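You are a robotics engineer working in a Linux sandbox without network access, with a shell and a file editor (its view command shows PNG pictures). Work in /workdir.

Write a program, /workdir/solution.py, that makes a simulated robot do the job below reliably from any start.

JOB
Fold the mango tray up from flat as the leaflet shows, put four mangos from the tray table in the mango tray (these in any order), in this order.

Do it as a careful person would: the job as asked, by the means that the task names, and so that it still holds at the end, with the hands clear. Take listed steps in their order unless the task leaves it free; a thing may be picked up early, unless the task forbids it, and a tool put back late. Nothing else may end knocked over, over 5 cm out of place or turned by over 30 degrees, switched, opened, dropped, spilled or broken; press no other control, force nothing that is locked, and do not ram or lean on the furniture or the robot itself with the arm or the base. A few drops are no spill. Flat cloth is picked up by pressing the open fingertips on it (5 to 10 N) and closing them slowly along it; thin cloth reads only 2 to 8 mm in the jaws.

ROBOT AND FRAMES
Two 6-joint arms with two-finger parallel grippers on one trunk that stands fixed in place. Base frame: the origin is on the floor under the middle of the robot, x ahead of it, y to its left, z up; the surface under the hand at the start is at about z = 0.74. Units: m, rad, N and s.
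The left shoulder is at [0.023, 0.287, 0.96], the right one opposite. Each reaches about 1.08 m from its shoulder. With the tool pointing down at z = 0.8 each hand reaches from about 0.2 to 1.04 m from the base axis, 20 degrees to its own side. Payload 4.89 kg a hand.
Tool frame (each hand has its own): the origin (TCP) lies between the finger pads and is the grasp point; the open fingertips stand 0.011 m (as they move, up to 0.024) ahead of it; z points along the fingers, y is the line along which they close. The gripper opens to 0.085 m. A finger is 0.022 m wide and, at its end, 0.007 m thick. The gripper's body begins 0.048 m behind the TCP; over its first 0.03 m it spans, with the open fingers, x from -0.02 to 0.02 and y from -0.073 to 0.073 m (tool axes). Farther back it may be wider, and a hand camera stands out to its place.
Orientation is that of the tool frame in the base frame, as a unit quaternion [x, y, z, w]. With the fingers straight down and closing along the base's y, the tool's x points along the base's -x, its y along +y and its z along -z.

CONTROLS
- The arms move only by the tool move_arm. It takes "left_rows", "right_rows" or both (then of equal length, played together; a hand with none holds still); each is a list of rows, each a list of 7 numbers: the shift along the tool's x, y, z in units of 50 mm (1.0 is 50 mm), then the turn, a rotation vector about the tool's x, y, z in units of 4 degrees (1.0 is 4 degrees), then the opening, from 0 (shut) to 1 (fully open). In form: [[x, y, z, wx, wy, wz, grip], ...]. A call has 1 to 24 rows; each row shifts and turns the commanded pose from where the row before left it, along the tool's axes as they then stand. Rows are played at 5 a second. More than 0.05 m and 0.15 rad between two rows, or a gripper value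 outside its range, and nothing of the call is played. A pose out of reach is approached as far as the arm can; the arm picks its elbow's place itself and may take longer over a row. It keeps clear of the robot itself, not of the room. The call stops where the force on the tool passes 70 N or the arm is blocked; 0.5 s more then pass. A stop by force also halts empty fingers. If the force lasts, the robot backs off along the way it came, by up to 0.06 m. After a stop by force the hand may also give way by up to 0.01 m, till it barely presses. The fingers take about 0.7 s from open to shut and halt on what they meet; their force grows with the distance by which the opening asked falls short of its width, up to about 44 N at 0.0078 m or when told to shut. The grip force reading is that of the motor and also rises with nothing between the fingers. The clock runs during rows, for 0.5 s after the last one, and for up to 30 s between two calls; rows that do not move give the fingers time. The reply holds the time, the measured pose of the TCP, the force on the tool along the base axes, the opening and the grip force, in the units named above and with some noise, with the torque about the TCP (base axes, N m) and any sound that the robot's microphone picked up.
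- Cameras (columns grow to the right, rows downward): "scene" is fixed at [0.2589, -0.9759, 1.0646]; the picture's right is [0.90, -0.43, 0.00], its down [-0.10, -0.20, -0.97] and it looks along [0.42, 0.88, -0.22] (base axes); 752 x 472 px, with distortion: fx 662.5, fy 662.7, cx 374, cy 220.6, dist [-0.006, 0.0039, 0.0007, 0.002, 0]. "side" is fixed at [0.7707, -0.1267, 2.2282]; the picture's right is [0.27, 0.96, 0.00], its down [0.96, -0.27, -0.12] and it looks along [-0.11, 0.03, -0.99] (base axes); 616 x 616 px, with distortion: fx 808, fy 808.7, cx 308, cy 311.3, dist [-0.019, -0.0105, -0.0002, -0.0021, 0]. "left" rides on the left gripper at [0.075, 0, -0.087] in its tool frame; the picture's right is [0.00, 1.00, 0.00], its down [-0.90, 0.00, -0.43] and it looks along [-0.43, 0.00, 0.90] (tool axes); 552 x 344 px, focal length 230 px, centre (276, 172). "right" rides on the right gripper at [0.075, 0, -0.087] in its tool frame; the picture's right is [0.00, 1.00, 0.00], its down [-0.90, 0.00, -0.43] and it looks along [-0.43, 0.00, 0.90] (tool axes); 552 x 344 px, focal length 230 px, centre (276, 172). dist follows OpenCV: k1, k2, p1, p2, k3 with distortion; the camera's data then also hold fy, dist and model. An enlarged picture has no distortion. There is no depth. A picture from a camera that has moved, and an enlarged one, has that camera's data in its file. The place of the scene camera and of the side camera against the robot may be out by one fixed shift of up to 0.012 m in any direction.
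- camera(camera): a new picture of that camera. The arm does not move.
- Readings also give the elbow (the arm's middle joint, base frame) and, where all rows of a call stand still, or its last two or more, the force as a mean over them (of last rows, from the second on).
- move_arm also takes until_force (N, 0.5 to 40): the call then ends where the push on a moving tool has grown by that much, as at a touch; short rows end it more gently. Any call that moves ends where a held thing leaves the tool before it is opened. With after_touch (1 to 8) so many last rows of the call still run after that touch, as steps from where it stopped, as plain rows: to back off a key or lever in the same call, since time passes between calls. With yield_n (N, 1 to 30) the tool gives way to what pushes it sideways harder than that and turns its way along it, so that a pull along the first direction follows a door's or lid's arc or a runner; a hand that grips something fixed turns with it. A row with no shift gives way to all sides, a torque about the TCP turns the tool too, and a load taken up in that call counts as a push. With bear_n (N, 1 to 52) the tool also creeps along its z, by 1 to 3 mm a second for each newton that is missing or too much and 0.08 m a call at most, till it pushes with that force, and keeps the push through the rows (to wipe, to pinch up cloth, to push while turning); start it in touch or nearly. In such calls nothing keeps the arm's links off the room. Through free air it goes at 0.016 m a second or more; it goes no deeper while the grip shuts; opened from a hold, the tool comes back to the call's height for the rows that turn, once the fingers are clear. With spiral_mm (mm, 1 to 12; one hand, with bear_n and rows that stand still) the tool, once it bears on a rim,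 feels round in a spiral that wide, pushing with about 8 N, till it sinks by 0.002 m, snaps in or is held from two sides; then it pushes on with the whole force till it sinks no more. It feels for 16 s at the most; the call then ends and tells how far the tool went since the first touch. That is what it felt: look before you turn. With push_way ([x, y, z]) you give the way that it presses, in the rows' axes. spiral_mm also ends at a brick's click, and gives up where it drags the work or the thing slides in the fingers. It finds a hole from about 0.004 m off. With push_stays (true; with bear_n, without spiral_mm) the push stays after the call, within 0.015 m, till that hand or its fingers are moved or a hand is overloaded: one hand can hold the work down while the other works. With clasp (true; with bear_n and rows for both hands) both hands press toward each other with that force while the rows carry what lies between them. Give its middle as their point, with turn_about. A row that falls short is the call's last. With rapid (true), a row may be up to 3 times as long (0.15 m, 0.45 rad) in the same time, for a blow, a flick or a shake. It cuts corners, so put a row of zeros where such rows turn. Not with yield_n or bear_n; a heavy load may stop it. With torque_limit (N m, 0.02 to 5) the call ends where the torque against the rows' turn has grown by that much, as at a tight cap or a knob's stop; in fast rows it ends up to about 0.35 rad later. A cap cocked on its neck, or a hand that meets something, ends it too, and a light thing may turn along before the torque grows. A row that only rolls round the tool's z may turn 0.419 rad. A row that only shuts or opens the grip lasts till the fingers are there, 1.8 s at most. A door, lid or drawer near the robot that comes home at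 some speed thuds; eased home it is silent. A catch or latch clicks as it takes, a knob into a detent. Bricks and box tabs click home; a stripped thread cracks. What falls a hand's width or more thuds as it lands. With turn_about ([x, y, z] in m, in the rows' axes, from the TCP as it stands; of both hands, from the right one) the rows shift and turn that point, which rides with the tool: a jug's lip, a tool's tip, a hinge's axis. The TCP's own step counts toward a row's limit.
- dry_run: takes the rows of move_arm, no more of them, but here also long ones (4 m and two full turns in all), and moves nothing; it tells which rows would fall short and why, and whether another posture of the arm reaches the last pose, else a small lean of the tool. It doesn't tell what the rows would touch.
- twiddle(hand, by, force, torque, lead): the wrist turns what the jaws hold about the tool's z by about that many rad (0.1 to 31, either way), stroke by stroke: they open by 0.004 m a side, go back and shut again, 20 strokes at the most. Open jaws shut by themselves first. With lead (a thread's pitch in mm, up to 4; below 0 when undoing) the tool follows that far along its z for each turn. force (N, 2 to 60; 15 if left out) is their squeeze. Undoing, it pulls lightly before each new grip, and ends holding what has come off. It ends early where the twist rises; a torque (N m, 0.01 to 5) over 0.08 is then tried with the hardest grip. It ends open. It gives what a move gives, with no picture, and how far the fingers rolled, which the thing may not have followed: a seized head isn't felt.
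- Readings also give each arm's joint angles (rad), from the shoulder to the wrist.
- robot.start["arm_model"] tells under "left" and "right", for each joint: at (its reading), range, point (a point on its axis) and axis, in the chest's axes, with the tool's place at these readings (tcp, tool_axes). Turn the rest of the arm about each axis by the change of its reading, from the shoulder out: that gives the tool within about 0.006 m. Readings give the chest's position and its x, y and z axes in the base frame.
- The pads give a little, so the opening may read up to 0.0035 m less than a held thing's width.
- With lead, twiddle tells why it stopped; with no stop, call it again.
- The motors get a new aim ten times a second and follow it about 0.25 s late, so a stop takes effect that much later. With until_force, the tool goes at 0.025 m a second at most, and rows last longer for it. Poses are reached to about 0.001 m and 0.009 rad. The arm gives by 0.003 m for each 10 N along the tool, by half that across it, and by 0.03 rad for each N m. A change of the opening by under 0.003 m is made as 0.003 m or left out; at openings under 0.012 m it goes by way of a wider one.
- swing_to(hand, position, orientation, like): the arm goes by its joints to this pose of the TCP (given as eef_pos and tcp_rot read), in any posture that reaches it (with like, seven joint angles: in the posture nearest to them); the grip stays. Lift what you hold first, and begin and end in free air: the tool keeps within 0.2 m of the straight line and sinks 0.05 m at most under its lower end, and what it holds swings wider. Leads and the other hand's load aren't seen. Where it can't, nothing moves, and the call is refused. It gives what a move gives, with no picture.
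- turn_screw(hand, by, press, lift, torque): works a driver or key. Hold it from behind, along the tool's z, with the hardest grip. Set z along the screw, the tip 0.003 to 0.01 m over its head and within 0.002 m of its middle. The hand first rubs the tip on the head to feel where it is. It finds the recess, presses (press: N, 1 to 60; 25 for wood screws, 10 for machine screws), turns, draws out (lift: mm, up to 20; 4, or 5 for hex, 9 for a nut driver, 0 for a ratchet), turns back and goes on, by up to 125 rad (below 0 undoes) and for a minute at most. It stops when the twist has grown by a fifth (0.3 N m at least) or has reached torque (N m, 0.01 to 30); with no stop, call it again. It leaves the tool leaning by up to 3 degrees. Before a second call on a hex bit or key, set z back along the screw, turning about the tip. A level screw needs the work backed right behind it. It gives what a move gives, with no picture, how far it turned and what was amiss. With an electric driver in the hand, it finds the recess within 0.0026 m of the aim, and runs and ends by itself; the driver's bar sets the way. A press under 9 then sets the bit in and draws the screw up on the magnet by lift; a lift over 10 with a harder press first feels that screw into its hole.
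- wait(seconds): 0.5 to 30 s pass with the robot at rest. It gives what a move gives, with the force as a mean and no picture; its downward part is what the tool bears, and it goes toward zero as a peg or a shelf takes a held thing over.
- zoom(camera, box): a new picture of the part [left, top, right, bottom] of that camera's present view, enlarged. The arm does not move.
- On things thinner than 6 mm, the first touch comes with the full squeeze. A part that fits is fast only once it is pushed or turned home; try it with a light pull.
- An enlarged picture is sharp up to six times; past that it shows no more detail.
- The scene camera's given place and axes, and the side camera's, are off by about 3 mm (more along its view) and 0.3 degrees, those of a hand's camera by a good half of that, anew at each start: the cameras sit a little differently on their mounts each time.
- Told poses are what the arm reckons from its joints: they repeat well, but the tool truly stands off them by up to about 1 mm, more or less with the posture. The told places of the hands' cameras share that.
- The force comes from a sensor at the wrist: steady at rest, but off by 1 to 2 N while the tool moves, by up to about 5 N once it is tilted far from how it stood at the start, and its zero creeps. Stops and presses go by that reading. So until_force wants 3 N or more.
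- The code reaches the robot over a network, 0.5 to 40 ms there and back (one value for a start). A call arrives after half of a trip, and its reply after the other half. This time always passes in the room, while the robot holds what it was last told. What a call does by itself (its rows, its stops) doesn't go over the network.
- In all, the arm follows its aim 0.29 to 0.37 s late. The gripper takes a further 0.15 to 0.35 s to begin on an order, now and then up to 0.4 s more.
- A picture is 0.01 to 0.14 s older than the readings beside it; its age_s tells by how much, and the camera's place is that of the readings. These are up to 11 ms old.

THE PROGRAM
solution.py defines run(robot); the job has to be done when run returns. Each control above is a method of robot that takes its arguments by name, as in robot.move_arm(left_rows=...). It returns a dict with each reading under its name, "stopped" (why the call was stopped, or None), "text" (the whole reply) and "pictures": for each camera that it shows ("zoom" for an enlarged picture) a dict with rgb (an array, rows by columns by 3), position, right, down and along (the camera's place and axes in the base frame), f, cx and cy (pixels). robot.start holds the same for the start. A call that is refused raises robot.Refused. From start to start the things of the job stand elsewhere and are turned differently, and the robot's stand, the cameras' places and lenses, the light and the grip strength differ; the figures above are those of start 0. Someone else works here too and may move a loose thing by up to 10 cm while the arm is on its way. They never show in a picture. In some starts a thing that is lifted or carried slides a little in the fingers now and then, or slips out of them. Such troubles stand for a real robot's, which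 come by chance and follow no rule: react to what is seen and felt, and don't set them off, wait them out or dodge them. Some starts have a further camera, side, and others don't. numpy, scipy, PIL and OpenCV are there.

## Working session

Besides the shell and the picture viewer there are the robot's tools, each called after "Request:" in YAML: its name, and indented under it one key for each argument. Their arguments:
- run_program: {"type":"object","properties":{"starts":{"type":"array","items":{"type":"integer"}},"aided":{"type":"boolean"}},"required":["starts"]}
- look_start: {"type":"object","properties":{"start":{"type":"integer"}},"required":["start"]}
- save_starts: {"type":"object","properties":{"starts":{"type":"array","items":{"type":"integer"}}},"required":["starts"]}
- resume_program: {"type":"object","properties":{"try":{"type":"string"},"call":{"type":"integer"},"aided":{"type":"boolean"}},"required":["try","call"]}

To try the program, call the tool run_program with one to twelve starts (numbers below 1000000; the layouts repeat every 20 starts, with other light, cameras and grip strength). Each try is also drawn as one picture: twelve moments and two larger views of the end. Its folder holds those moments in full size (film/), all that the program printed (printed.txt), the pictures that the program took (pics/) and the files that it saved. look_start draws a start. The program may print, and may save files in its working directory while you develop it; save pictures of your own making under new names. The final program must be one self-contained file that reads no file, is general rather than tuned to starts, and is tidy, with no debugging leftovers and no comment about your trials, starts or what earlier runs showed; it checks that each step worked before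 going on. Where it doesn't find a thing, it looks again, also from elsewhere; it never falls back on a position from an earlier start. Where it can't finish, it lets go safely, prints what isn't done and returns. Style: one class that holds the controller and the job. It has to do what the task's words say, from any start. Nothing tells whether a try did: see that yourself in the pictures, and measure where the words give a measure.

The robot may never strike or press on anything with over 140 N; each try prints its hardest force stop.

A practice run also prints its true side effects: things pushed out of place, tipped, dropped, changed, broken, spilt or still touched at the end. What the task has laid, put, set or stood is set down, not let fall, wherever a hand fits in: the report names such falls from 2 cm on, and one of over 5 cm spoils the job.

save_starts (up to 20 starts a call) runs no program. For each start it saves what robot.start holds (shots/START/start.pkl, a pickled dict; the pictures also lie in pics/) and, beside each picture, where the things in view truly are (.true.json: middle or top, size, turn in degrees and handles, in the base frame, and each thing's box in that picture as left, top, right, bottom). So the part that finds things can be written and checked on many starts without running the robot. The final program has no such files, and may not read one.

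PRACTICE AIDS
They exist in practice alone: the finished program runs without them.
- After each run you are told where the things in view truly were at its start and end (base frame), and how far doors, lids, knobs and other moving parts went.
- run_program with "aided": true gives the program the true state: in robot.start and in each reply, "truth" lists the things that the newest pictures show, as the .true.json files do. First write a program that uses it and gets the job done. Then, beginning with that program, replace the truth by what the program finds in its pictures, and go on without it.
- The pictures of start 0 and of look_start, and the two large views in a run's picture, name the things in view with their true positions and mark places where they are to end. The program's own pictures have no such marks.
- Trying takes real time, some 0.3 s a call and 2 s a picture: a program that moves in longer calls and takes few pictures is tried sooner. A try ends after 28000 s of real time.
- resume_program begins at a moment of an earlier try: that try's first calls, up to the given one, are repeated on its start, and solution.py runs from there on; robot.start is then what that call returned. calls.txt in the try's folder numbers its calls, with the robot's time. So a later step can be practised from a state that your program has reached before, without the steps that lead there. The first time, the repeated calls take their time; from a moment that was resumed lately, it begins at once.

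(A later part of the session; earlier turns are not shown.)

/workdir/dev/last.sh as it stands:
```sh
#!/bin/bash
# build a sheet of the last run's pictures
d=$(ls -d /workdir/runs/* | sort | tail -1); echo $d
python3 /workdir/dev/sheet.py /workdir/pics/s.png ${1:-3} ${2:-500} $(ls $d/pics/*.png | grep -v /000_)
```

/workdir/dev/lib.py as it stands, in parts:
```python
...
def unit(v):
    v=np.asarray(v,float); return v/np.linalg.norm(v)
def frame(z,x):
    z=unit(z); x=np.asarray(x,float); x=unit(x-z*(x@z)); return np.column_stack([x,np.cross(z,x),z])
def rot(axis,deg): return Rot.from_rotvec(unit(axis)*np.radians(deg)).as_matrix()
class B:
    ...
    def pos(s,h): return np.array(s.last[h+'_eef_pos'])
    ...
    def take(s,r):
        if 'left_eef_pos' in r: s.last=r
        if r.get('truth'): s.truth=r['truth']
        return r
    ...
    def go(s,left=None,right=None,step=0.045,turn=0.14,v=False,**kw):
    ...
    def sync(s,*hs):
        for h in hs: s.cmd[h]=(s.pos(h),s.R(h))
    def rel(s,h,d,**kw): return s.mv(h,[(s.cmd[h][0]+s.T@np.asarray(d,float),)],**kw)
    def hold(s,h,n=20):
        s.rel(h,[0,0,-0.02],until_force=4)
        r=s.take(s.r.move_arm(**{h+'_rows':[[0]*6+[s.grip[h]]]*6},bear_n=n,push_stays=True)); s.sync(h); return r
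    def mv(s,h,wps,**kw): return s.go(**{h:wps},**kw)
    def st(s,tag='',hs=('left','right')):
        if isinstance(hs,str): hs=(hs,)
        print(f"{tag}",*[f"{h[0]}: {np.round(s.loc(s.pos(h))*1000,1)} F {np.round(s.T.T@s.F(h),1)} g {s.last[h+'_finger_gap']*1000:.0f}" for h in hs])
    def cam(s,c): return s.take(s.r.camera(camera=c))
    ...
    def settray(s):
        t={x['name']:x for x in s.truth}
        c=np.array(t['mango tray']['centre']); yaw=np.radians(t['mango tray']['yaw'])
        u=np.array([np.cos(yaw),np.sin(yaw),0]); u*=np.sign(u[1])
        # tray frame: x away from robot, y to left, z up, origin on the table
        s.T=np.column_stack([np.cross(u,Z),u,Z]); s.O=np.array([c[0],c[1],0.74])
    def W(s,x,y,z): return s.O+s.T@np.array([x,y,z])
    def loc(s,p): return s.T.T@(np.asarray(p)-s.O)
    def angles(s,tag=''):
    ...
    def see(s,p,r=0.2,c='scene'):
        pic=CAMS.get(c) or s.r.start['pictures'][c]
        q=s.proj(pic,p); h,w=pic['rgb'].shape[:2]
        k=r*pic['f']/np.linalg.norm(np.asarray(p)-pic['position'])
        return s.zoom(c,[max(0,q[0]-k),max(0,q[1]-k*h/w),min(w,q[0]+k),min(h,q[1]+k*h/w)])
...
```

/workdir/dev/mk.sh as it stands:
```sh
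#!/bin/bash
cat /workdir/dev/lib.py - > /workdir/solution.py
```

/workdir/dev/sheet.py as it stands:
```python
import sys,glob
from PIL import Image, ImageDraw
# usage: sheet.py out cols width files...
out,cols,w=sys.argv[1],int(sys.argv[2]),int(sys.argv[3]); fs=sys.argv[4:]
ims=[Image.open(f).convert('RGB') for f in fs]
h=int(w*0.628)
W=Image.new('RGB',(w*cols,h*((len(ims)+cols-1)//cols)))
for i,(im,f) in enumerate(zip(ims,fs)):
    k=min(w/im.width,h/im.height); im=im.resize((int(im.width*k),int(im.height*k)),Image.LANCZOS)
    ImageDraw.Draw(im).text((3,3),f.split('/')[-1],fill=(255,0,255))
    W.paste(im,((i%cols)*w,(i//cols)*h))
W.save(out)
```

Request:
run_program:
  starts: [0]
  aided: true

```text
start 0: the program ran to its end; ended at 30 s after 23 calls; force stops 0; side effects: shop tray is still touched; picture: runs/005_start0/film.png
truly, at the start (base frame, m): mango tray middle [0.588, -0.069, 0.741], turned -82.0 degrees; mango middle [0.523, -0.443, 0.765], turned -27.0 degrees; mango tray inside top [0.592, -0.069, 0.743], turned -82.0 degrees; mango middle [0.756, -0.453, 0.765], turned -27.0 degrees; mango middle [0.686, 0.275, 0.765], turned 43.0 degrees; mango middle [0.528, 0.361, 0.765], turned -14.0 degrees; mango tray left outer wall middle [0.563, 0.112, 0.741], turned to 0.0 degrees (shut 90.0, open 0.0); mango tray left wall top middle [0.557, 0.149, 0.741], turned to 0.0 degrees (shut 90.0, open 0.0); mango tray left back ear middle [0.672, 0.124, 0.741], turned to 0.0 degrees (shut 90.0, open 0.0); mango tray left inner wall middle [0.552, 0.186, 0.741], turned to 0.0 degrees (shut 90.0, open 0.0); mango tray right inner wall middle [0.625, -0.325, 0.741], turned to 0.0 degrees (shut 90.0, open 0.0); mango tray right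 wall top middle [0.619, -0.288, 0.741], turned to 0.0 degrees (shut 90.0, open 0.0); mango tray right outer wall middle [0.614, -0.251, 0.741], turned to 0.0 degrees (shut 90.0, open 0.0); mango tray left front ear middle [0.454, 0.093, 0.741], turned to 0.0 degrees (shut 90.0, open 0.0); mango tray right back ear middle [0.722, -0.232, 0.741], turned to 0.0 degrees (shut 90.0, open 0.0); mango tray right front ear middle [0.505, -0.263, 0.741], turned to 0.0 degrees (shut 90.0, open 0.0)
truly, at the end (base frame, m): mango tray middle [0.591, -0.069, 0.741], turned -83.0 degrees; mango middle [0.523, -0.443, 0.765], turned -27.0 degrees; mango tray inside top [0.595, -0.069, 0.743], turned -83.0 degrees; mango middle [0.756, -0.453, 0.765], turned -27.0 degrees; mango middle [0.686, 0.275, 0.765], turned 43.0 degrees; mango middle [0.528, 0.361, 0.765], turned -14.0 degrees; mango tray right outer wall middle [0.615, -0.251, 0.742], turned to 0.0 degrees (shut 90.0, open 0.0); mango tray front wall middle [0.481, -0.083, 0.741], turned to 0.0 degrees (shut 90.0, open 0.0); mango tray right wall top middle [0.62, -0.288, 0.742], turned to -0.0 degrees (shut 90.0, open 0.0); mango tray right front ear middle [0.505, -0.262, 0.742], turned to 0.0 degrees (shut 90.0, open 0.0); mango tray right back ear middle [0.723, -0.234, 0.742], turned to 0.0 degrees (shut 90.0, open 0.0); mango tray left front ear middle [0.46, 0.095, 0.742], turned to 0.0 degrees (shut 90.0, open 0.0); mango tray back wall middle [0.702, -0.055, 0.742], turned to 0.0 degrees (shut 90.0, open 0.0); mango tray right inner wall middle [0.624, -0.325, 0.742], turned to -0.0 degrees (shut 90.0, open 0.0); mango tray left outer wall middle [0.568, 0.112, 0.742], turned to 0.0 degrees (shut 90.0, open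 0.0); mango tray left wall top middle [0.563, 0.15, 0.742], turned to -0.0 degrees (shut 90.0, open 0.0)
truly, parts that move: mango tray left outer wall turns from 90 (shut) to 0 (open) degrees: 0 at the start, 0 to 0 on the way, 0 at the end; mango tray left wall top turns from 90 (shut) to 0 (open) degrees: 0 at the start, 0 to 0 on the way, -0 at the end; mango tray left back ear turns from 90 (shut) to 0 (open) degrees: 0 at the start, 0 to 0 on the way, 0 at the end; mango tray left inner wall turns from 90 (shut) to 0 (open) degrees: 0 at the start, 0 to 0 on the way, 0 at the end; mango tray right inner wall turns from 90 (shut) to 0 (open) degrees: 0 at the start, 0 to 0 on the way, -0 at the end; mango tray right wall top turns from 90 (shut) to 0 (open) degrees: 0 at the start, 0 to 0 on the way, -0 at the end; mango tray right outer wall turns from 90 (shut) to 0 (open) degrees: 0 at the start, 0 to 0 on the way, 0 at the end; mango tray left front ear turns from 90 (shut) to 0 (open) degrees: 0 at the start, 0 to 0 on the way, 0 at the end
-0.364, 1.3132]
right joints allow a turn about the tool's z of: [2.967, -3.142]
chest position: [-0.0005, 0.0002, 0.9599]
chest axes: [[1.0, 0.0, 0.0006], [0.0, 1.0, -0.0001], [-0.0006, 0.0001, 1.0]]
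hold l: [-165.3   69.9   35.2] F [-0.2 -0.5  0.6] g 0 r: [ -0.1 -99.8  26.3] F [-6.1 -1.5 24.6] g 0
table l: [-165.6   69.9   23.3] F [ 0.  -0.7  1.4] g 0 r: [  0.  -99.8  26.3] F [-6.3 -1.1 24.6] g 0
up l: [-165.6   69.9   23.5] F [-0.1 -0.3  0.7] g 0 r: [  0.  -99.8  26.3] F [-6.  -1.5 24.7] g 0
edge l: [-156.    69.8   23.6] F [-0.5 -1.   0. ] g 0 r: [  1.2 -99.8  26.5] F [-2.   0.1 24.9] g 0
preload l: [-154.4   69.8   24.1] F [-0.  -0.2  0.5] g 0 r: [  1.2 -99.8  26.5] F [-1.7 -0.2 24.9] g 0
3 l: [-154.6   69.9   27.3] F [0.1 0.2 0.9] g 0 r: [  1.3 -99.9  26.5] F [-2.  -0.4 25. ] g 0
6 l: [-153.6   70.4   30.7] F [-1.   0.   0.6] g 0 r: [  1.3 -99.9  26.5] F [-2.1 -0.3 25.1] g 0
10 l: [-153.2   69.8   35.1] F [-0.1 -0.5  0.1] g 0 r: [  1.3 -99.9  26.5] F [-2.1 -0.3 24.8] g 0
 bw 0; fw 0; lfe 0(w1); low 0; lwt -0; rbe 0(w1); rfe 0(w-1); riw -0; row 0; rwt -0; tray [ 3. -0.  1.] yaw -83.0 tilt 0
15 l: [-152.    70.2   40.9] F [-0.1 -0.9  0.7] g 0 r: [  1.3 -99.9  26.5] F [-2.1 -0.5 25.1] g 0
20 l: [-150.1   70.    47.5] F [ 0.6 -0.8  0.4] g 0 r: [  1.3 -99.9  26.5] F [-2.  -0.5 25.1] g 0
30 l: [-144.8   69.9   58. ] F [-0.  -0.3  0. ] g 0 r: [  1.3 -99.9  26.5] F [-2.1 -0.5 25.5] g 0
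 bw 0; fw 0; lfe 0(w1); low 0; lwt -0; rbe 0(w1); rfe 0(w-1); riw -0; row 0; rwt -0; tray [ 3. -0.  1.] yaw -83.0 tilt 0
40 l: [-138.5   70.4   67.5] F [-0.2  0.  -0.1] g 0 r: [  1.3 -99.9  26.5] F [-1.9 -0.4 24.6] g 0
50 l: [-130.1   70.4   76. ] F [ 0.4 -0.3  0.4] g 0 r: [  1.3 -99.9  26.5] F [-2.3 -0.3 25. ] g 0
 bw 0; fw 0; lfe 0(w1); low 0; lwt -0; rbe 0(w1); rfe 0(w-1); riw -0; row 0; rwt -0; tray [ 3. -0.  1.] yaw -83.0 tilt 0
off l: [-169.9   70.    75.9] F [-0.1 -0.5  0.4] g 0 r: [  1.3 -99.9  26.5] F [-1.6 -0.6 25.2] g 0
 bw 0; fw 0; lfe 0(w1); low 0; lwt -0; rbe 0(w1); rfe 0(w-1); riw -0; row 0; rwt -0; tray [ 3. -0.  1.] yaw -83.0 tilt 0
 bw 0; fw 0; lfe 0(w1); low 0; lwt -0; rbe 0(w1); rfe 0(w-1); riw -0; row 0; rwt -0; tray [ 3. -0.  1.] yaw -83.0 tilt 0
```

```bash
cd /workdir; dev/mk.sh <<'EOF'
def run(robot):
    b=B(robot); b.settray()
    X,Y=b.T[:,0],b.T[:,1]
    Rd=frame(-Z,-X)
    Rh=frame(-Z*np.cos(0.6)+Y*np.sin(0.6),-Y)
    b.go(left=[(b.W(-0.175,0.03,0.12),Rd,0.0)],right=[(b.W(0.02,-0.1,0.12),Rh,0.0)])
    b.go(left=[(b.W(-0.165,0.02,0.035),Rd,0.0)],right=[(b.W(0.02,-0.03,0.035),Rh,0.0)])
    b.rel('right',[0,0,-0.02],until_force=4)
    b.take(robot.move_arm(right_rows=[[0]*7]*6,bear_n=25,push_stays=True,push_way=[float(x) for x in Rh.T@-Z])); b.st('hold')
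    b.rel('left',[0,0,-0.02],until_force=3); b.st('table')
    b.rel('left',[0,0,0.0005]); b.st('up')
    b.rel('left',[0.02,0,0],until_force=3,step=0.001); b.st('edge')
    p0=b.loc(b.pos('left'))
    b.rel('left',[0.003,0,0]); b.st('preload')
    L=0.067
    for a in (3,6,10,15,20,30,40,50):
        t=np.radians(a)
        b.mv('left',[(b.W(*(p0+[0.07-L*np.cos(t),0,L*np.sin(t)])),)]); b.st(a)
        if a in(10,30,50): b.see(b.W(-0.1,0.02,0.03),0.12); b.angles()
    b.rel('left',[-0.04,0,0]); b.st('off'); b.see(b.W(-0.1,0.02,0.03),0.12); b.angles()
    robot.wait(seconds=10); b.cam('side'); b.angles()
EOF
```

```text
(no output)
```

Request:
run_program:
  starts: [0]
  aided: true

```text
start 0: the program ran to its end; ended at 32 s after 23 calls; force stops 0; side effects: shop tray is still touched; picture: runs/006_start0/film.png
truly, at the start (base frame, m): mango tray middle [0.588, -0.069, 0.741], turned -82.0 degrees; mango middle [0.523, -0.443, 0.765], turned -27.0 degrees; mango tray inside top [0.592, -0.069, 0.743], turned -82.0 degrees; mango middle [0.756, -0.453, 0.765], turned -27.0 degrees; mango middle [0.686, 0.275, 0.765], turned 43.0 degrees; mango middle [0.528, 0.361, 0.765], turned -14.0 degrees; mango tray left outer wall middle [0.563, 0.112, 0.741], turned to 0.0 degrees (shut 90.0, open 0.0); mango tray left wall top middle [0.557, 0.149, 0.741], turned to 0.0 degrees (shut 90.0, open 0.0); mango tray left back ear middle [0.672, 0.124, 0.741], turned to 0.0 degrees (shut 90.0, open 0.0); mango tray left inner wall middle [0.552, 0.186, 0.741], turned to 0.0 degrees (shut 90.0, open 0.0); mango tray right inner wall middle [0.625, -0.325, 0.741], turned to 0.0 degrees (shut 90.0, open 0.0); mango tray right wall top middle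 [0.619, -0.288, 0.741], turned to 0.0 degrees (shut 90.0, open 0.0); mango tray right outer wall middle [0.614, -0.251, 0.741], turned to 0.0 degrees (shut 90.0, open 0.0); mango tray left front ear middle [0.454, 0.093, 0.741], turned to 0.0 degrees (shut 90.0, open 0.0); mango tray right back ear middle [0.722, -0.232, 0.741], turned to 0.0 degrees (shut 90.0, open 0.0); mango tray right front ear middle [0.505, -0.263, 0.741], turned to 0.0 degrees (shut 90.0, open 0.0)
truly, at the end (base frame, m): mango tray middle [0.59, -0.069, 0.741], turned -82.0 degrees; mango middle [0.523, -0.443, 0.765], turned -27.0 degrees; mango tray inside top [0.594, -0.069, 0.743], turned -82.0 degrees; mango middle [0.756, -0.453, 0.765], turned -27.0 degrees; mango middle [0.686, 0.275, 0.765], turned 43.0 degrees; mango middle [0.528, 0.361, 0.765], turned -14.0 degrees; mango tray front wall middle [0.48, -0.085, 0.742], turned to 0.5 degrees (shut 90.0, open 0.0); mango tray back wall middle [0.7, -0.054, 0.742], turned to 0.2 degrees (shut 90.0, open 0.0); mango tray right outer wall middle [0.615, -0.251, 0.742], turned to 0.1 degrees (shut 90.0, open 0.0); mango tray right back ear middle [0.723, -0.232, 0.742], turned to 0.0 degrees (shut 90.0, open 0.0); mango tray left front ear middle [0.456, 0.094, 0.742], turned to 0.0 degrees (shut 90.0, open 0.0); mango tray right wall top middle [0.62, -0.288, 0.742], turned to -0.0 degrees (shut 90.0, open 0.0); mango tray right front ear middle [0.506, -0.263, 0.742], turned to 0.0 degrees (shut 90.0, open 0.0); mango tray left outer wall middle [0.565, 0.112, 0.742], turned to 0.1 degrees (shut 90.0, open 0.0); mango tray left back ear middle [0.674, 0.124, 0.742], turned to 0.0 degrees (shut 90.0, open 0.0); mango tray right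 inner wall middle [0.625, -0.325, 0.742], turned to -0.0 degrees (shut 90.0, open 0.0)
truly, parts that move: mango tray left outer wall turns from 90 (shut) to 0 (open) degrees: 0 at the start, 0 to 0.1 on the way, 0.1 at the end; mango tray left wall top turns from 90 (shut) to 0 (open) degrees: 0 at the start, 0 to 0 on the way, 0 at the end; mango tray left back ear turns from 90 (shut) to 0 (open) degrees: 0 at the start, 0 to 0 on the way, 0 at the end; mango tray left inner wall turns from 90 (shut) to 0 (open) degrees: 0 at the start, 0 to 0 on the way, 0 at the end; mango tray right inner wall turns from 90 (shut) to 0 (open) degrees: 0 at the start, 0 to 0 on the way, -0 at the end; mango tray right wall top turns from 90 (shut) to 0 (open) degrees: 0 at the start, 0 to 0 on the way, -0 at the end; mango tray right outer wall turns from 90 (shut) to 0 (open) degrees: 0 at the start, 0 to 0.1 on the way, 0.1 at the end; mango tray left front ear turns from 90 (shut) to 0 (open) degrees: 0 at the start, 0 to 0 on the way, 0 at the end
hold l: [-165.4   20.2   35.6] F [-0.2  0.2  0.9] g 0 r: [ 20.  -29.6  28.3] F [-6.2  0.3 26.3] g 0
table l: [-165.6   19.7   23.3] F [-0.4 -0.4  0.5] g 0 r: [ 20.  -29.6  28.3] F [-6.1  0.2 26.3] g 0
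up l: [-165.6   19.7   23.6] F [-0.4 -0.5  0.3] g 0 r: [ 20.  -29.6  28.3] F [-6.4  0.4 26.4] g 0
edge l: [-156.9   20.2   23.8] F [-0.4 -1.1  0.9] g 0 r: [ 20.1 -29.6  28.3] F [-6.4  0.3 26.1] g 0
preload l: [-155.7   20.3   24.1] F [-6.  -0.6  1.1] g 0 r: [ 20.4 -29.8  28.3] F [-5.2 -0.1 25.7] g 0
3 l: [-155.4   20.4   26.3] F [-5.8  0.9 -0.9] g 0 r: [ 20.7 -30.   28.2] F [-4.1 -0.  25.3] g 0
6 l: [-155.3   20.6   29.7] F [-3.5 -0.6 -0.4] g 0 r: [ 20.8 -30.   28.2] F [-4.3 -0.1 25.5] g 0
10 l: [-152.1   20.6   34.9] F [-0.  -0.9  0.3] g 0 r: [ 21.1 -30.   28.2] F [-3.7 -0.2 25.6] g 0
 bw 0; fw 0; lbe 0(w1); lfe 0(w1); low 0; rbe 0(w1); rfe 0(w1); riw -0; row 0; rwt -0; tray [ 2. -0.  1.] yaw -82.0 tilt 0
15 l: [-150.7   20.5   41.2] F [0.1 0.5 0.2] g 0 r: [ 21.1 -30.   28.2] F [-3.7  0.  25.2] g 0
20 l: [-148.8   20.5   47. ] F [-0.5  0.1  0.3] g 0 r: [ 21.1 -30.   28.2] F [-3.6 -0.5 25.7] g 0
30 l: [-144.8   20.1   57.1] F [-0.4 -0.8  0.1] g 0 r: [ 21.1 -30.   28.2] F [-3.5  0.1 25. ] g 0
 bw 0; fw 0; lbe 0(w1); lfe 0(w1); low 0; rbe 0(w1); rfe 0(w1); riw -0; row 0; rwt -0; tray [ 2. -0.  1.] yaw -82.0 tilt 0
40 l: [-137.7   20.4   67.1] F [ 0.5 -0.8  0.5] g 0 r: [ 21.1 -30.   28.2] F [-3.8 -0.2 25.2] g 0
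50 l: [-129.1   20.3   75.4] F [-0.8 -0.8  0.5] g 0 r: [ 21.1 -30.   28.2] F [-3.5 -0.  25.5] g 0
 bw 0; fw 0; lbe 0(w1); lfe 0(w1); low 0; rbe 0(w1); rfe 0(w1); riw -0; row 0; rwt -0; tray [ 2. -0.  1.] yaw -82.0 tilt 0
off l: [-169.4   20.5   75.2] F [ 0.8 -0.2  0.7] g 0 r: [ 21.1 -30.   28.2] F [-4.2 -0.4 26.1] g 0
 bw 0; fw 0; lbe 0(w1); lfe 0(w1); low 0; rbe 0(w1); rfe 0(w1); riw -0; row 0; rwt -0; tray [ 2. -0.  1.] yaw -82.0 tilt 0
 bw 0; fw 0; lbe 0(w1); lfe 0(w1); low 0; rbe 0(w1); rfe 0(w1); riw -0; row 0; rwt -0; tray [ 2. -0.  1.] yaw -82.0 tilt 0
```

```bash
cd /workdir; python3 - <<'EOF'
s=open('dev/lib.py').read()
s=s.replace("""        r=s.take(s.r.move_arm(**{h+'_rows':[[0]*6+[s.grip[h]]]*6},bear_n=n,push_stays=True)); s.sync(h); return r
""","""        r=s.take(s.r.move_arm(**{h+'_rows':[[0]*6+[s.grip[h]]]*6},bear_n=n,push_stays=True,push_way=s.way(h,-Z))); s.sync(h); return r
    def way(s,h,d): return [float(x) for x in s.cmd[h][1].T@unit(d)]
    def ang(s,*names):
        return ' '.join(f"{k}={x['now']}" for x in s.truth if 'now' in x for k in [''.join(w[0] for w in x['name'][11:].split())] if k in names)
""")
open('dev/lib.py','w').write(s)
EOF
dev/mk.sh <<'EOF'
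def run(robot):
    b=B(robot); b.settray()
    X,Y=b.T[:,0],b.T[:,1]
    Rd=frame(-Z,-X)
    Rh=frame(-Z*np.cos(0.6)+Y*np.sin(0.6),-Y)
    b.go(left=[(b.W(-0.175,0.03,0.12),Rd,0.0)],right=[(b.W(0.02,-0.1,0.12),Rh,0.0)])
    b.go(left=[(b.W(-0.165,0.02,0.035),Rd,0.0)],right=[(b.W(0.02,-0.03,0.035),Rh,0.0)])
    b.hold('right',45); b.st('hold')
    b.rel('left',[0,0,-0.02],until_force=3); b.st('table','left')
    b.rel('left',[0,0,0.0002])
    b.rel('left',[0.02,0,0],until_force=3,step=0.001); b.st('edge','left')
    b.mv('left',[(None,)]*5,bear_n=8,push_way=b.way('left',X)); b.st('preload')
    for dz in (1,2,2,3,4,4,5,5,5,5,5):
        b.rel('left',[0,0,dz*0.001],step=0.001,bear_n=8,push_way=b.way('left',X)); b.see(b.W(-0.13,0.02,0.02),0.06); b.st(b.ang('fw'))
        if b.loc(b.pos('left'))[0]>-0.11: break
    b.sync('left')
    b.rel('left',[-0.04,0,0]); b.st('off'); b.see(b.W(-0.1,0.02,0.03),0.12); b.angles()
EOF
```

```text
(no output)
```

Request:
run_program:
  starts: [0]
  aided: true

```text
start 0: the program ran to its end; ended at 25 s after 24 calls; force stops 1, the hardest at 70 N; side effects: shop tray is still touched; picture: runs/007_start0/film.png
truly, at the start (base frame, m): mango tray middle [0.588, -0.069, 0.741], turned -82.0 degrees; mango middle [0.523, -0.443, 0.765], turned -27.0 degrees; mango tray inside top [0.592, -0.069, 0.743], turned -82.0 degrees; mango middle [0.756, -0.453, 0.765], turned -27.0 degrees; mango middle [0.686, 0.275, 0.765], turned 43.0 degrees; mango middle [0.528, 0.361, 0.765], turned -14.0 degrees; mango tray left outer wall middle [0.563, 0.112, 0.741], turned to 0.0 degrees (shut 90.0, open 0.0); mango tray left wall top middle [0.557, 0.149, 0.741], turned to 0.0 degrees (shut 90.0, open 0.0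); mango tray left back ear middle [0.672, 0.124, 0.741], turned to 0.0 degrees (shut 90.0, open 0.0); mango tray left inner wall middle [0.552, 0.186, 0.741], turned to 0.0 degrees (shut 90.0, open 0.0); mango tray right inner wall middle [0.625, -0.325, 0.741], turned to 0.0 degrees (shut 90.0, open 0.0); mango tray right wall top middle [0.619, -0.288, 0.741], turned to 0.0 degrees (shut 90.0, open 0.0); mango tray right outer wall middle [0.614, -0.251, 0.741], turned to 0.0 degrees (shut 90.0, open 0.0); mango tray left front ear middle [0.454, 0.093, 0.741], turned to 0.0 degrees (shut 90.0, open 0.0); mango tray right back ear middle [0.722, -0.232, 0.741], turned to 0.0 degrees (shut 90.0, open 0.0); mango tray right front ear middle [0.505, -0.263, 0.741], turned to 0.0 degrees (shut 90.0, open 0.0)
truly, at the end (base frame, m): mango tray middle [0.599, -0.069, 0.741], turned -83.0 degrees; mango middle [0.523, -0.443, 0.765], turned -27.0 degrees; mango tray inside top [0.603, -0.068, 0.743], turned -83.0 degrees; mango middle [0.756, -0.453, 0.765], turned -27.0 degrees; mango middle [0.686, 0.275, 0.765], turned 43.0 degrees; mango middle [0.528, 0.361, 0.765], turned -14.0 degrees; mango tray front wall middle [0.489, -0.083, 0.742], turned to 1.1 degrees (shut 90.0, open 0.0); mango tray back wall middle [0.709, -0.055, 0.742], turned to 0.1 degrees (shut 90.0, open 0.0); mango tray right outer wall middle [0.622, -0.25, 0.742], turned to 0.0 degrees (shut 90.0, open 0.0); mango tray left front ear middle [0.467, 0.096, 0.742], turned to 0.1 degrees (shut 90.0, open 0.0); mango tray right back ear middle [0.73, -0.234, 0.742], turned to 0.0 degrees (shut 90.0, open 0.0); mango tray right wall top middle [0.627, -0.288, 0.742], turned to -0.0 degrees (shut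 90.0, open 0.0); mango tray right front ear middle [0.513, -0.261, 0.742], turned to 0.0 degrees (shut 90.0, open 0.0); mango tray left outer wall middle [0.576, 0.113, 0.742], turned to 0.0 degrees (shut 90.0, open 0.0); mango tray right inner wall middle [0.631, -0.325, 0.742], turned to -0.0 degrees (shut 90.0, open 0.0); mango tray left back ear middle [0.685, 0.123, 0.742], turned to 0.0 degrees (shut 90.0, open 0.0)
truly, parts that move: mango tray left outer wall turns from 90 (shut) to 0 (open) degrees: 0 at the start, 0 to 0.1 on the way, 0 at the end; mango tray left wall top turns from 90 (shut) to 0 (open) degrees: 0 at the start, 0 to 0 on the way, 0 at the end; mango tray left back ear turns from 90 (shut) to 0 (open) degrees: 0 at the start, 0 to 0 on the way, 0 at the end; mango tray left inner wall turns from 90 (shut) to 0 (open) degrees: 0 at the start, 0 to 0 on the way, 0 at the end; mango tray right inner wall turns from 90 (shut) to 0 (open) degrees: 0 at the start, 0 to 0 on the way, -0 at the end; mango tray right wall top turns from 90 (shut) to 0 (open) degrees: 0 at the start, 0 to 0 on the way, -0 at the end; mango tray right outer wall turns from 90 (shut) to 0 (open) degrees: 0 at the start, 0 to 0.4 on the way, 0 at the end; mango tray left front ear turns from 90 (shut) to 0 (open) degrees: 0 at the start, 0 to 0.1 on the way, 0.1 at the end
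hold l: [-165.4   20.2   35.5] F [-0.2  0.2  0.9] g 0 r: [ 19.9 -29.8  27.9] F [-11.8   1.6  46.7] g 0
table l: [-165.7   20.8   23.4] F [-0.7  0.7  2.4] g 0
edge l: [-163.5   20.2   23.4] F [-1.  -0.4  2.1] g 0
preload l: [-156.3   20.3   23.4] F [-0.3 -1.   1.6] g 0 r: [ 20.  -29.9  27.9] F [-11.5   1.5  46.5] g 0
  stopped: stopped in row 2 (right hand): the force on the tool passed its limit at 70 N (the readings are from after the stop); the commanded pose is now the measured one
fw=0.0 l: [-154.7   20.1   23.4] F [ 0.9 -0.4  1.7] g 0 r: [ 21.9 -31.2  28.6] F [ 0.7 -1.5  4.8] g 0
fw=0.2 l: [-150.1   20.    24.4] F [-2.3  0.9 -0.5] g 0 r: [ 21.8 -31.4  28.7] F [ 0.9 -2.2  4.3] g 0
fw=0.9 l: [-146.8   20.1   27.1] F [-1.9  0.3 -0.5] g 0 r: [ 21.7 -31.2  28.7] F [ 0.8 -1.7  4.6] g 0
fw=1.1 l: [-142.1   20.7   29.8] F [ 0.3 -1.   0.3] g 0 r: [ 21.7 -31.2  28.7] F [ 0.5 -2.   5.1] g 0
fw=1.1 l: [-130.    19.9   33.4] F [-0.3 -0.3  0.1] g 0 r: [ 21.6 -31.2  28.7] F [ 0.7 -1.9  5.2] g 0
fw=1.1 l: [-118.    20.1   37.7] F [-1.1 -0.4  0. ] g 0 r: [ 21.6 -31.2  28.7] F [ 0.8 -1.5  4.8] g 0
fw=1.1 l: [-105.6   20.2   42.4] F [0.2 0.1 0. ] g 0 r: [ 21.6 -31.2  28.7] F [ 0.7 -1.8  4.9] g 0
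off l: [-145.7   20.4   42.5] F [-0.4 -0.5 -0.2] g 0 r: [ 21.4 -31.2  28.7] F [-0.3 -1.4  4.8] g 0
 bw 0; fw 1; lbe 0(w1); lfe 0(w1); low 0; rbe 0(w1); rfe 0(w1); riw -0; row 0; rwt -0; tray [11. -2.  1.] yaw -83.0 tilt 0
```

```bash
/workdir/dev/last.sh 4 400
```

```text
/workdir/runs/007_start0
```

View /workdir/pics/s.png

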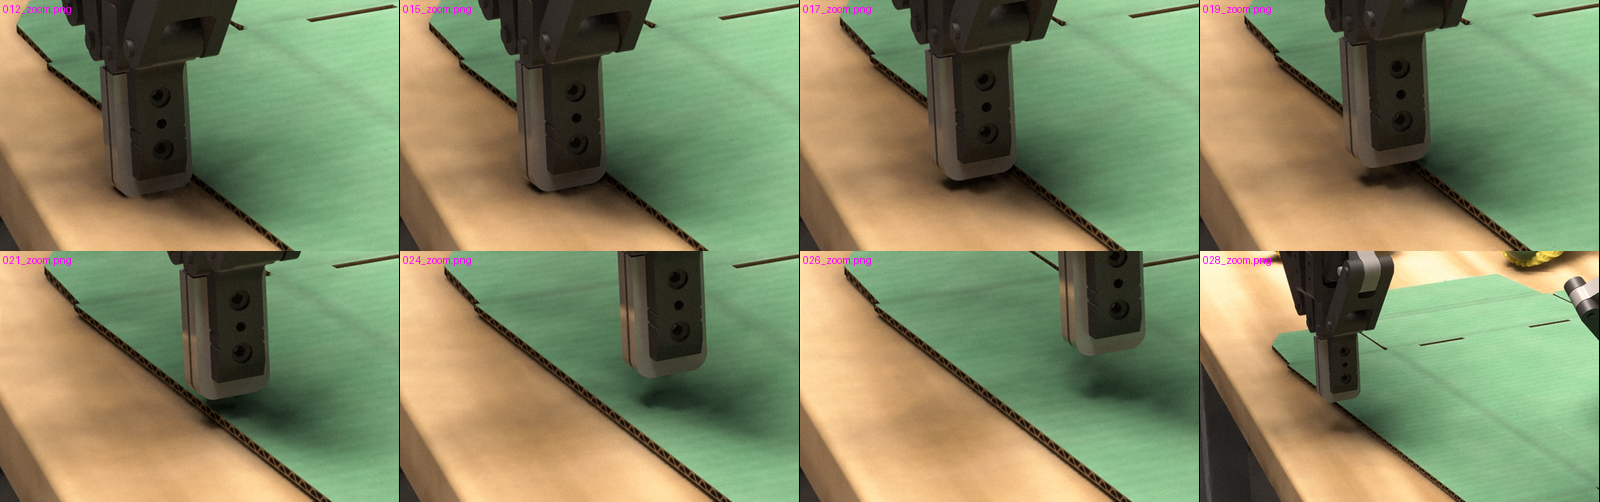

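```bash
cd /workdir; dev/mk.sh <<'EOF'
def run(robot):
    b=B(robot); b.settray()
    X,Y=b.T[:,0],b.T[:,1]
    Rd=frame(-Z,-X)
    Rh=frame(-Z*np.cos(0.6)+Y*np.sin(0.6),-Y)
    b.go(left=[(b.W(-0.175,0.03,0.12),Rd,0.0)],right=[(b.W(0.02,-0.1,0.12),Rh,0.0)])
    b.go(left=[(b.W(-0.165,0.02,0.035),Rd,0.0)],right=[(b.W(0.02,-0.03,0.035),Rh,0.0)])
    b.rel('left',[0,0,-0.02],until_force=3); b.st('table','left')
    b.rel('right',[0,0,-0.02],until_force=4); b.rel('right',[-0.004,0,-0.016]); b.st('hold')
    z0=b.loc(b.cmd['left'][0])[2]+0.0003
    b.mv('left',[(b.W(-0.157,0.02,z0),)],step=0.004); b.st('edge')
    b.mv('left',[(b.W(-0.151,0.02,z0),)],step=0.002); b.st('preload')
    L=0.064
    for a in (2,4,6,9,12,16,20,30,40,50):
        t=np.radians(a)
        b.mv('left',[(b.W(-0.151+L*(1-np.cos(t)),0.02,z0+L*np.sin(t)),)]); b.see(b.W(-0.13,0.02,0.02),0.06); b.st(f"{a} "+b.ang('fw'))
    b.rel('left',[-0.04,0,0]); b.st('off'); b.see(b.W(-0.1,0.02,0.03),0.12); b.angles()
EOF
```

```text
(no output)
```

Request:
run_program:
  starts: [0]
  aided: true

```text
start 0: the program ran to its end; ended at 21 s after 29 calls; force stops 0; side effects: shop tray is still touched; picture: runs/008_start0/film.png
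truly, at the start (base frame, m): mango tray middle [0.588, -0.069, 0.741], turned -82.0 degrees; mango middle [0.523, -0.443, 0.765], turned -27.0 degrees; mango tray inside top [0.592, -0.069, 0.743], turned -82.0 degrees; mango middle [0.756, -0.453, 0.765], turned -27.0 degrees; mango middle [0.686, 0.275, 0.765], turned 43.0 degrees; mango middle [0.528, 0.361, 0.765], turned -14.0 degrees; mango tray left outer wall middle [0.563, 0.112, 0.741], turned to 0.0 degrees (shut 90.0, open 0.0); mango tray left wall top middle [0.557, 0.149, 0.741], turned to 0.0 degrees (shut 90.0, open 0.0); mango tray left back ear middle [0.672, 0.124, 0.741], turned to 0.0 degrees (shut 90.0, open 0.0); mango tray left inner wall middle [0.552, 0.186, 0.741], turned to 0.0 degrees (shut 90.0, open 0.0); mango tray right inner wall middle [0.625, -0.325, 0.741], turned to 0.0 degrees (shut 90.0, open 0.0); mango tray right wall top middle [0.619, -0.288, 0.741], turned to 0.0 degrees (shut 90.0, open 0.0); mango tray right outer wall middle [0.614, -0.251, 0.741], turned to 0.0 degrees (shut 90.0, open 0.0); mango tray left front ear middle [0.454, 0.093, 0.741], turned to 0.0 degrees (shut 90.0, open 0.0); mango tray right back ear middle [0.722, -0.232, 0.741], turned to 0.0 degrees (shut 90.0, open 0.0); mango tray right front ear middle [0.505, -0.263, 0.741], turned to 0.0 degrees (shut 90.0, open 0.0)
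truly, at the end (base frame, m): mango tray middle [0.589, -0.069, 0.741], turned -82.0 degrees; mango middle [0.523, -0.443, 0.765], turned -27.0 degrees; mango tray inside top [0.593, -0.069, 0.743], turned -82.0 degrees; mango middle [0.756, -0.453, 0.765], turned -27.0 degrees; mango middle [0.686, 0.275, 0.765], turned 43.0 degrees; mango middle [0.528, 0.361, 0.765], turned -14.0 degrees; mango tray front wall middle [0.479, -0.085, 0.741], turned to 0.0 degrees (shut 90.0, open 0.0); mango tray back wall middle [0.699, -0.054, 0.741], turned to 0.0 degrees (shut 90.0, open 0.0); mango tray right outer wall middle [0.614, -0.251, 0.741], turned to 0.0 degrees (shut 90.0, open 0.0); mango tray right back ear middle [0.723, -0.232, 0.741], turned to 0.0 degrees (shut 90.0, open 0.0); mango tray left front ear middle [0.455, 0.094, 0.742], turned to 0.0 degrees (shut 90.0, open 0.0); mango tray right wall top middle [0.62, -0.288, 0.742], turned to -0.0 degrees (shut 90.0, open 0.0); mango tray right front ear middle [0.505, -0.263, 0.742], turned to 0.0 degrees (shut 90.0, open 0.0); mango tray left outer wall middle [0.563, 0.112, 0.741], turned to 0.0 degrees (shut 90.0, open 0.0); mango tray left back ear middle [0.672, 0.124, 0.742], turned to 0.0 degrees (shut 90.0, open 0.0); mango tray right inner wall middle [0.625, -0.325, 0.742], turned to -0.0 degrees (shut 90.0, open 0.0)
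truly, parts that move: mango tray left outer wall turns from 90 (shut) to 0 (open) degrees: 0 at the start, 0 to 0 on the way, 0 at the end; mango tray left wall top turns from 90 (shut) to 0 (open) degrees: 0 at the start, 0 to 0 on the way, 0 at the end; mango tray left back ear turns from 90 (shut) to 0 (open) degrees: 0 at the start, 0 to 0 on the way, 0 at the end; mango tray left inner wall turns from 90 (shut) to 0 (open) degrees: 0 at the start, 0 to 0 on the way, 0 at the end; mango tray right inner wall turns from 90 (shut) to 0 (open) degrees: 0 at the start, 0 to 0 on the way, -0 at the end; mango tray right wall top turns from 90 (shut) to 0 (open) degrees: 0 at the start, 0 to 0 on the way, -0 at the end; mango tray right outer wall turns from 90 (shut) to 0 (open) degrees: 0 at the start, 0 to 0 on the way, 0 at the end; mango tray left front ear turns from 90 (shut) to 0 (open) degrees: 0 at the start, 0 to 0 on the way, 0 at the end
table l: [-164.5   19.6   23.6] F [-0.2 -0.8  1.1] g 0
hold l: [-165.1   19.8   23.7] F [-0.6 -0.7  0.2] g 0 r: [ 19.4 -30.2  28. ] F [-0.1  2.4 37.8] g 0
edge l: [-157.6   20.5   24.4] F [-0.2  0.2  0.3] g 0 r: [ 19.4 -30.2  28. ] F [ 0.1  2.5 37.5] g 0
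preload l: [-156.1   20.3   23.8] F [-11.8  -1.8   2. ] g 0 r: [ 19.4 -30.2  28. ] F [ 0.4  2.5 36.8] g 0
2 fw=1.0 l: [-156.1   20.2   25. ] F [-11.4  -2.7   0.1] g 0 r: [ 19.4 -30.2  28. ] F [ 0.8  2.5 37.3] g 0
4 fw=2.7 l: [-155.8   20.3   27.1] F [-10.5  -3.2  -0.4] g 0 r: [ 19.4 -30.2  28. ] F [ 0.9  2.5 37.1] g 0
6 fw=4.4 l: [-155.7   20.5   29.2] F [-10.6  -2.7  -1. ] g 0 r: [ 19.5 -30.2  28. ] F [ 1.   2.6 37.1] g 0
9 fw=6.7 l: [-155.2   20.2   31.7] F [-12.7  -0.1  -1.5] g 0 r: [ 19.5 -30.2  28. ] F [ 1.2  2.5 36.8] g 0
12 fw=9.5 l: [-154.6   20.3   35.1] F [-12.   -1.2  -2.3] g 0 r: [ 19.6 -30.2  28. ] F [ 1.1  2.2 37. ] g 0
16 fw=10.9 l: [-154.    20.4   39.9] F [-10.7   0.1  -1.6] g 0 r: [ 19.6 -30.2  28. ] F [ 1.4  2.5 37. ] g 0
20 fw=0.0 l: [-147.4   20.1   46.2] F [-0.4 -0.8  0.3] g 0 r: [ 19.6 -30.2  28. ] F [ 0.5  2.8 37.3] g 0
30 fw=0.0 l: [-143.3   20.4   55.6] F [-0.6 -0.3  0.4] g 0 r: [ 19.6 -30.2  28. ] F [ 1.   2.2 37.3] g 0
40 fw=0.0 l: [-137.    20.2   64.8] F [ 0.5 -0.4  0.5] g 0 r: [ 19.6 -30.2  28. ] F [ 0.8  2.4 37.2] g 0
50 fw=0.0 l: [-128.8   19.8   72.8] F [ 0.4 -0.3  0. ] g 0 r: [ 19.6 -30.2  28. ] F [ 1.   2.5 37.4] g 0
off l: [-168.    19.4   72.9] F [ 0.4 -0.2  0.4] g 0 r: [ 19.6 -30.2  28. ] F [ 0.1  1.9 38.5] g 0
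 bw 0; fw 0; lbe 0(w-1); lfe 0(w-1); low 0; rbe 0(w-1); rfe 0(w-1); riw -0; row 0; rwt -0; tray [ 1. -0.  1.] yaw -82.0 tilt 0
```

```bash
cd /workdir; dev/mk.sh <<'EOF'
def run(robot):
    b=B(robot); b.settray()
    X,Y=b.T[:,0],b.T[:,1]
    Rd=rot(Y,-4)@frame(-Z,-Y)
    Rh=frame(-Z*np.cos(0.7)+Y*np.sin(0.7),-Y)
    x0=-0.146+0.0425
    b.go(left=[(b.W(x0-0.008,0.03,0.12),Rd,1.0)],right=[(b.W(0.03,-0.1,0.12),Rh,0.0)])
    b.go(left=[(b.W(x0-0.008,0.02,0.025),Rd,1.0)],right=[(b.W(0.03,-0.04,0.035),Rh,0.0)])
    b.rel('left',[0,0,-0.02],until_force=3); b.st('table','left')
    b.rel('right',[0,0,-0.02],until_force=4); b.rel('right',[-0.004,0,-0.018]); b.st('hold')
    z0=b.loc(b.cmd['left'][0])[2]+0.0002
    x0-=0.001
    b.mv('left',[(b.W(x0,0.02,z0),)],step=0.004); b.st('edge')
    x0+=0.007
    b.mv('left',[(b.W(x0,0.02,z0),)],step=0.002); b.st('preload')
    L=0.064
    for a in (3,6,9,12,15,18,22,26,30,40,50):
        t=np.radians(a)
        b.mv('left',[(b.W(x0+L*(1-np.cos(t)),0.02,z0+L*np.sin(t)),)]+[(None,)]*4); b.see(b.W(-0.13,0.02,0.02),0.07); b.st(f"{a} "+b.ang('fw'),'left')
    b.rel('left',[-0.03,0,0]); b.st('off'); b.see(b.W(-0.1,0.02,0.03),0.12); b.angles()
EOF
```

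```text
(no output)
```

Request:
run_program:
  starts: [0]
  aided: true

```text
start 0: the program ran to its end; ended at 31 s after 31 calls; force stops 0; side effects: shop tray is still touched; picture: runs/009_start0/film.png
truly, at the start (base frame, m): mango tray middle [0.588, -0.069, 0.741], turned -82.0 degrees; mango middle [0.523, -0.443, 0.765], turned -27.0 degrees; mango tray inside top [0.592, -0.069, 0.743], turned -82.0 degrees; mango middle [0.756, -0.453, 0.765], turned -27.0 degrees; mango middle [0.686, 0.275, 0.765], turned 43.0 degrees; mango middle [0.528, 0.361, 0.765], turned -14.0 degrees; mango tray left outer wall middle [0.563, 0.112, 0.741], turned to 0.0 degrees (shut 90.0, open 0.0); mango tray left wall top middle [0.557, 0.149, 0.741], turned to 0.0 degrees (shut 90.0, open 0.0); mango tray left back ear middle [0.672, 0.124, 0.741], turned to 0.0 degrees (shut 90.0, open 0.0); mango tray left inner wall middle [0.552, 0.186, 0.741], turned to 0.0 degrees (shut 90.0, open 0.0); mango tray right inner wall middle [0.625, -0.325, 0.741], turned to 0.0 degrees (shut 90.0, open 0.0); mango tray right wall top middle [0.619, -0.288, 0.741], turned to 0.0 degrees (shut 90.0, open 0.0); mango tray right outer wall middle [0.614, -0.251, 0.741], turned to 0.0 degrees (shut 90.0, open 0.0); mango tray left front ear middle [0.454, 0.093, 0.741], turned to 0.0 degrees (shut 90.0, open 0.0); mango tray right back ear middle [0.722, -0.232, 0.741], turned to 0.0 degrees (shut 90.0, open 0.0); mango tray right front ear middle [0.505, -0.263, 0.741], turned to 0.0 degrees (shut 90.0, open 0.0)
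truly, at the end (base frame, m): mango tray middle [0.588, -0.069, 0.741], turned -82.0 degrees; mango middle [0.523, -0.443, 0.765], turned -27.0 degrees; mango tray inside top [0.592, -0.069, 0.743], turned -82.0 degrees; mango middle [0.756, -0.453, 0.765], turned -27.0 degrees; mango middle [0.686, 0.275, 0.765], turned 43.0 degrees; mango middle [0.528, 0.361, 0.765], turned -14.0 degrees; mango tray front wall middle [0.478, -0.085, 0.741], turned to 0.0 degrees (shut 90.0, open 0.0); mango tray back wall middle [0.699, -0.054, 0.741], turned to 0.0 degrees (shut 90.0, open 0.0); mango tray right outer wall middle [0.614, -0.251, 0.741], turned to 0.0 degrees (shut 90.0, open 0.0); mango tray right back ear middle [0.722, -0.232, 0.741], turned to 0.0 degrees (shut 90.0, open 0.0); mango tray left front ear middle [0.455, 0.093, 0.742], turned to 0.0 degrees (shut 90.0, open 0.0); mango tray right wall top middle [0.62, -0.288, 0.742], turned to -0.0 degrees (shut 90.0, open 0.0); mango tray right front ear middle [0.505, -0.263, 0.742], turned to 0.0 degrees (shut 90.0, open 0.0); mango tray left outer wall middle [0.563, 0.112, 0.741], turned to 0.0 degrees (shut 90.0, open 0.0); mango tray right inner wall middle [0.625, -0.325, 0.742], turned to -0.0 degrees (shut 90.0, open 0.0); mango tray left wall top middle [0.557, 0.149, 0.742], turned to -0.0 degrees (shut 90.0, open 0.0)
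truly, parts that move: mango tray left outer wall turns from 90 (shut) to 0 (open) degrees: 0 at the start, 0 to 0 on the way, 0 at the end; mango tray left wall top turns from 90 (shut) to 0 (open) degrees: 0 at the start, 0 to 0 on the way, -0 at the end; mango tray left back ear turns from 90 (shut) to 0 (open) degrees: 0 at the start, 0 to 0 on the way, 0 at the end; mango tray left inner wall turns from 90 (shut) to 0 (open) degrees: 0 at the start, 0 to 0 on the way, 0 at the end; mango tray right inner wall turns from 90 (shut) to 0 (open) degrees: 0 at the start, 0 to 0 on the way, -0 at the end; mango tray right wall top turns from 90 (shut) to 0 (open) degrees: 0 at the start, 0 to 0 on the way, -0 at the end; mango tray right outer wall turns from 90 (shut) to 0 (open) degrees: 0 at the start, 0 to 0 on the way, 0 at the end; mango tray left front ear turns from 90 (shut) to 0 (open) degrees: 0 at the start, 0 to 0 on the way, 0 at the end
table l: [-110.9   19.8   13.6] F [1.2 0.1 1.3] g 85
hold l: [-111.8   20.3   14.2] F [ 0.3 -0.1  0. ] g 85 r: [ 29.2 -40.4  27.4] F [ 1.1  0.4 42.7] g 0
edge l: [-105.4   20.3   14.1] F [-0.   0.4  0.4] g 85 r: [ 29.2 -40.4  27.4] F [ 0.8  0.3 42.6] g 0
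preload l: [-98.9  20.6  16.1] F [-2.3  0.   4.6] g 85 r: [ 29.2 -40.4  27.4] F [ 1.2  0.3 41.9] g 0
3 fw=-0.0 l: [-98.9  20.2  17.7] F [ 0.3 -0.   1.2] g 85
6 fw=-0.0 l: [-98.5  19.7  21.3] F [ 1.  -1.   0.3] g 85
9 fw=-0.0 l: [-97.6  20.2  24.7] F [ 0.3 -1.  -0.2] g 85
12 fw=0.0 l: [-97.3  19.9  27.3] F [-0.1 -0.7 -0.1] g 85
15 fw=0.0 l: [-96.3  20.4  30.8] F [ 0.2 -0.5 -0.1] g 85
18 fw=0.0 l: [-94.9  20.7  34.7] F [ 0.6 -0.8  0. ] g 85
22 fw=0.0 l: [-93.6  20.4  38.2] F [ 0.4  0.  -0.3] g 85
26 fw=0.0 l: [-92.   19.9  42.6] F [ 0.6 -1.  -0.5] g 85
30 fw=0.0 l: [-89.7  20.2  46.2] F [ 0.7 -0.7 -0.6] g 85
40 fw=0.0 l: [-83.6  19.5  55. ] F [ 0.1 -1.  -0.3] g 85
50 fw=0.0 l: [-75.1  19.9  63. ] F [-0.4 -1.3 -0.1] g 85
off l: [-104.9   19.7   63.2] F [-0.7 -1.   0.4] g 85 r: [ 29.2 -40.5  27.4] F [ 0.8  0.4 42.8] g 0
 bw 0; fw 0; lfe 0(w1); low 0; lwt -0; rbe 0(w-1); rfe 0(w-1); riw -0; row 0; rwt -0; tray [0. 0. 1.] yaw -82.0 tilt 0
```

```bash
cd /workdir; python3 dev/sheet.py pics/s.png 2 752 $(ls runs/009_start0/pics/*.png | grep -v /000_ | head -2)
```

```text
(no output)
```

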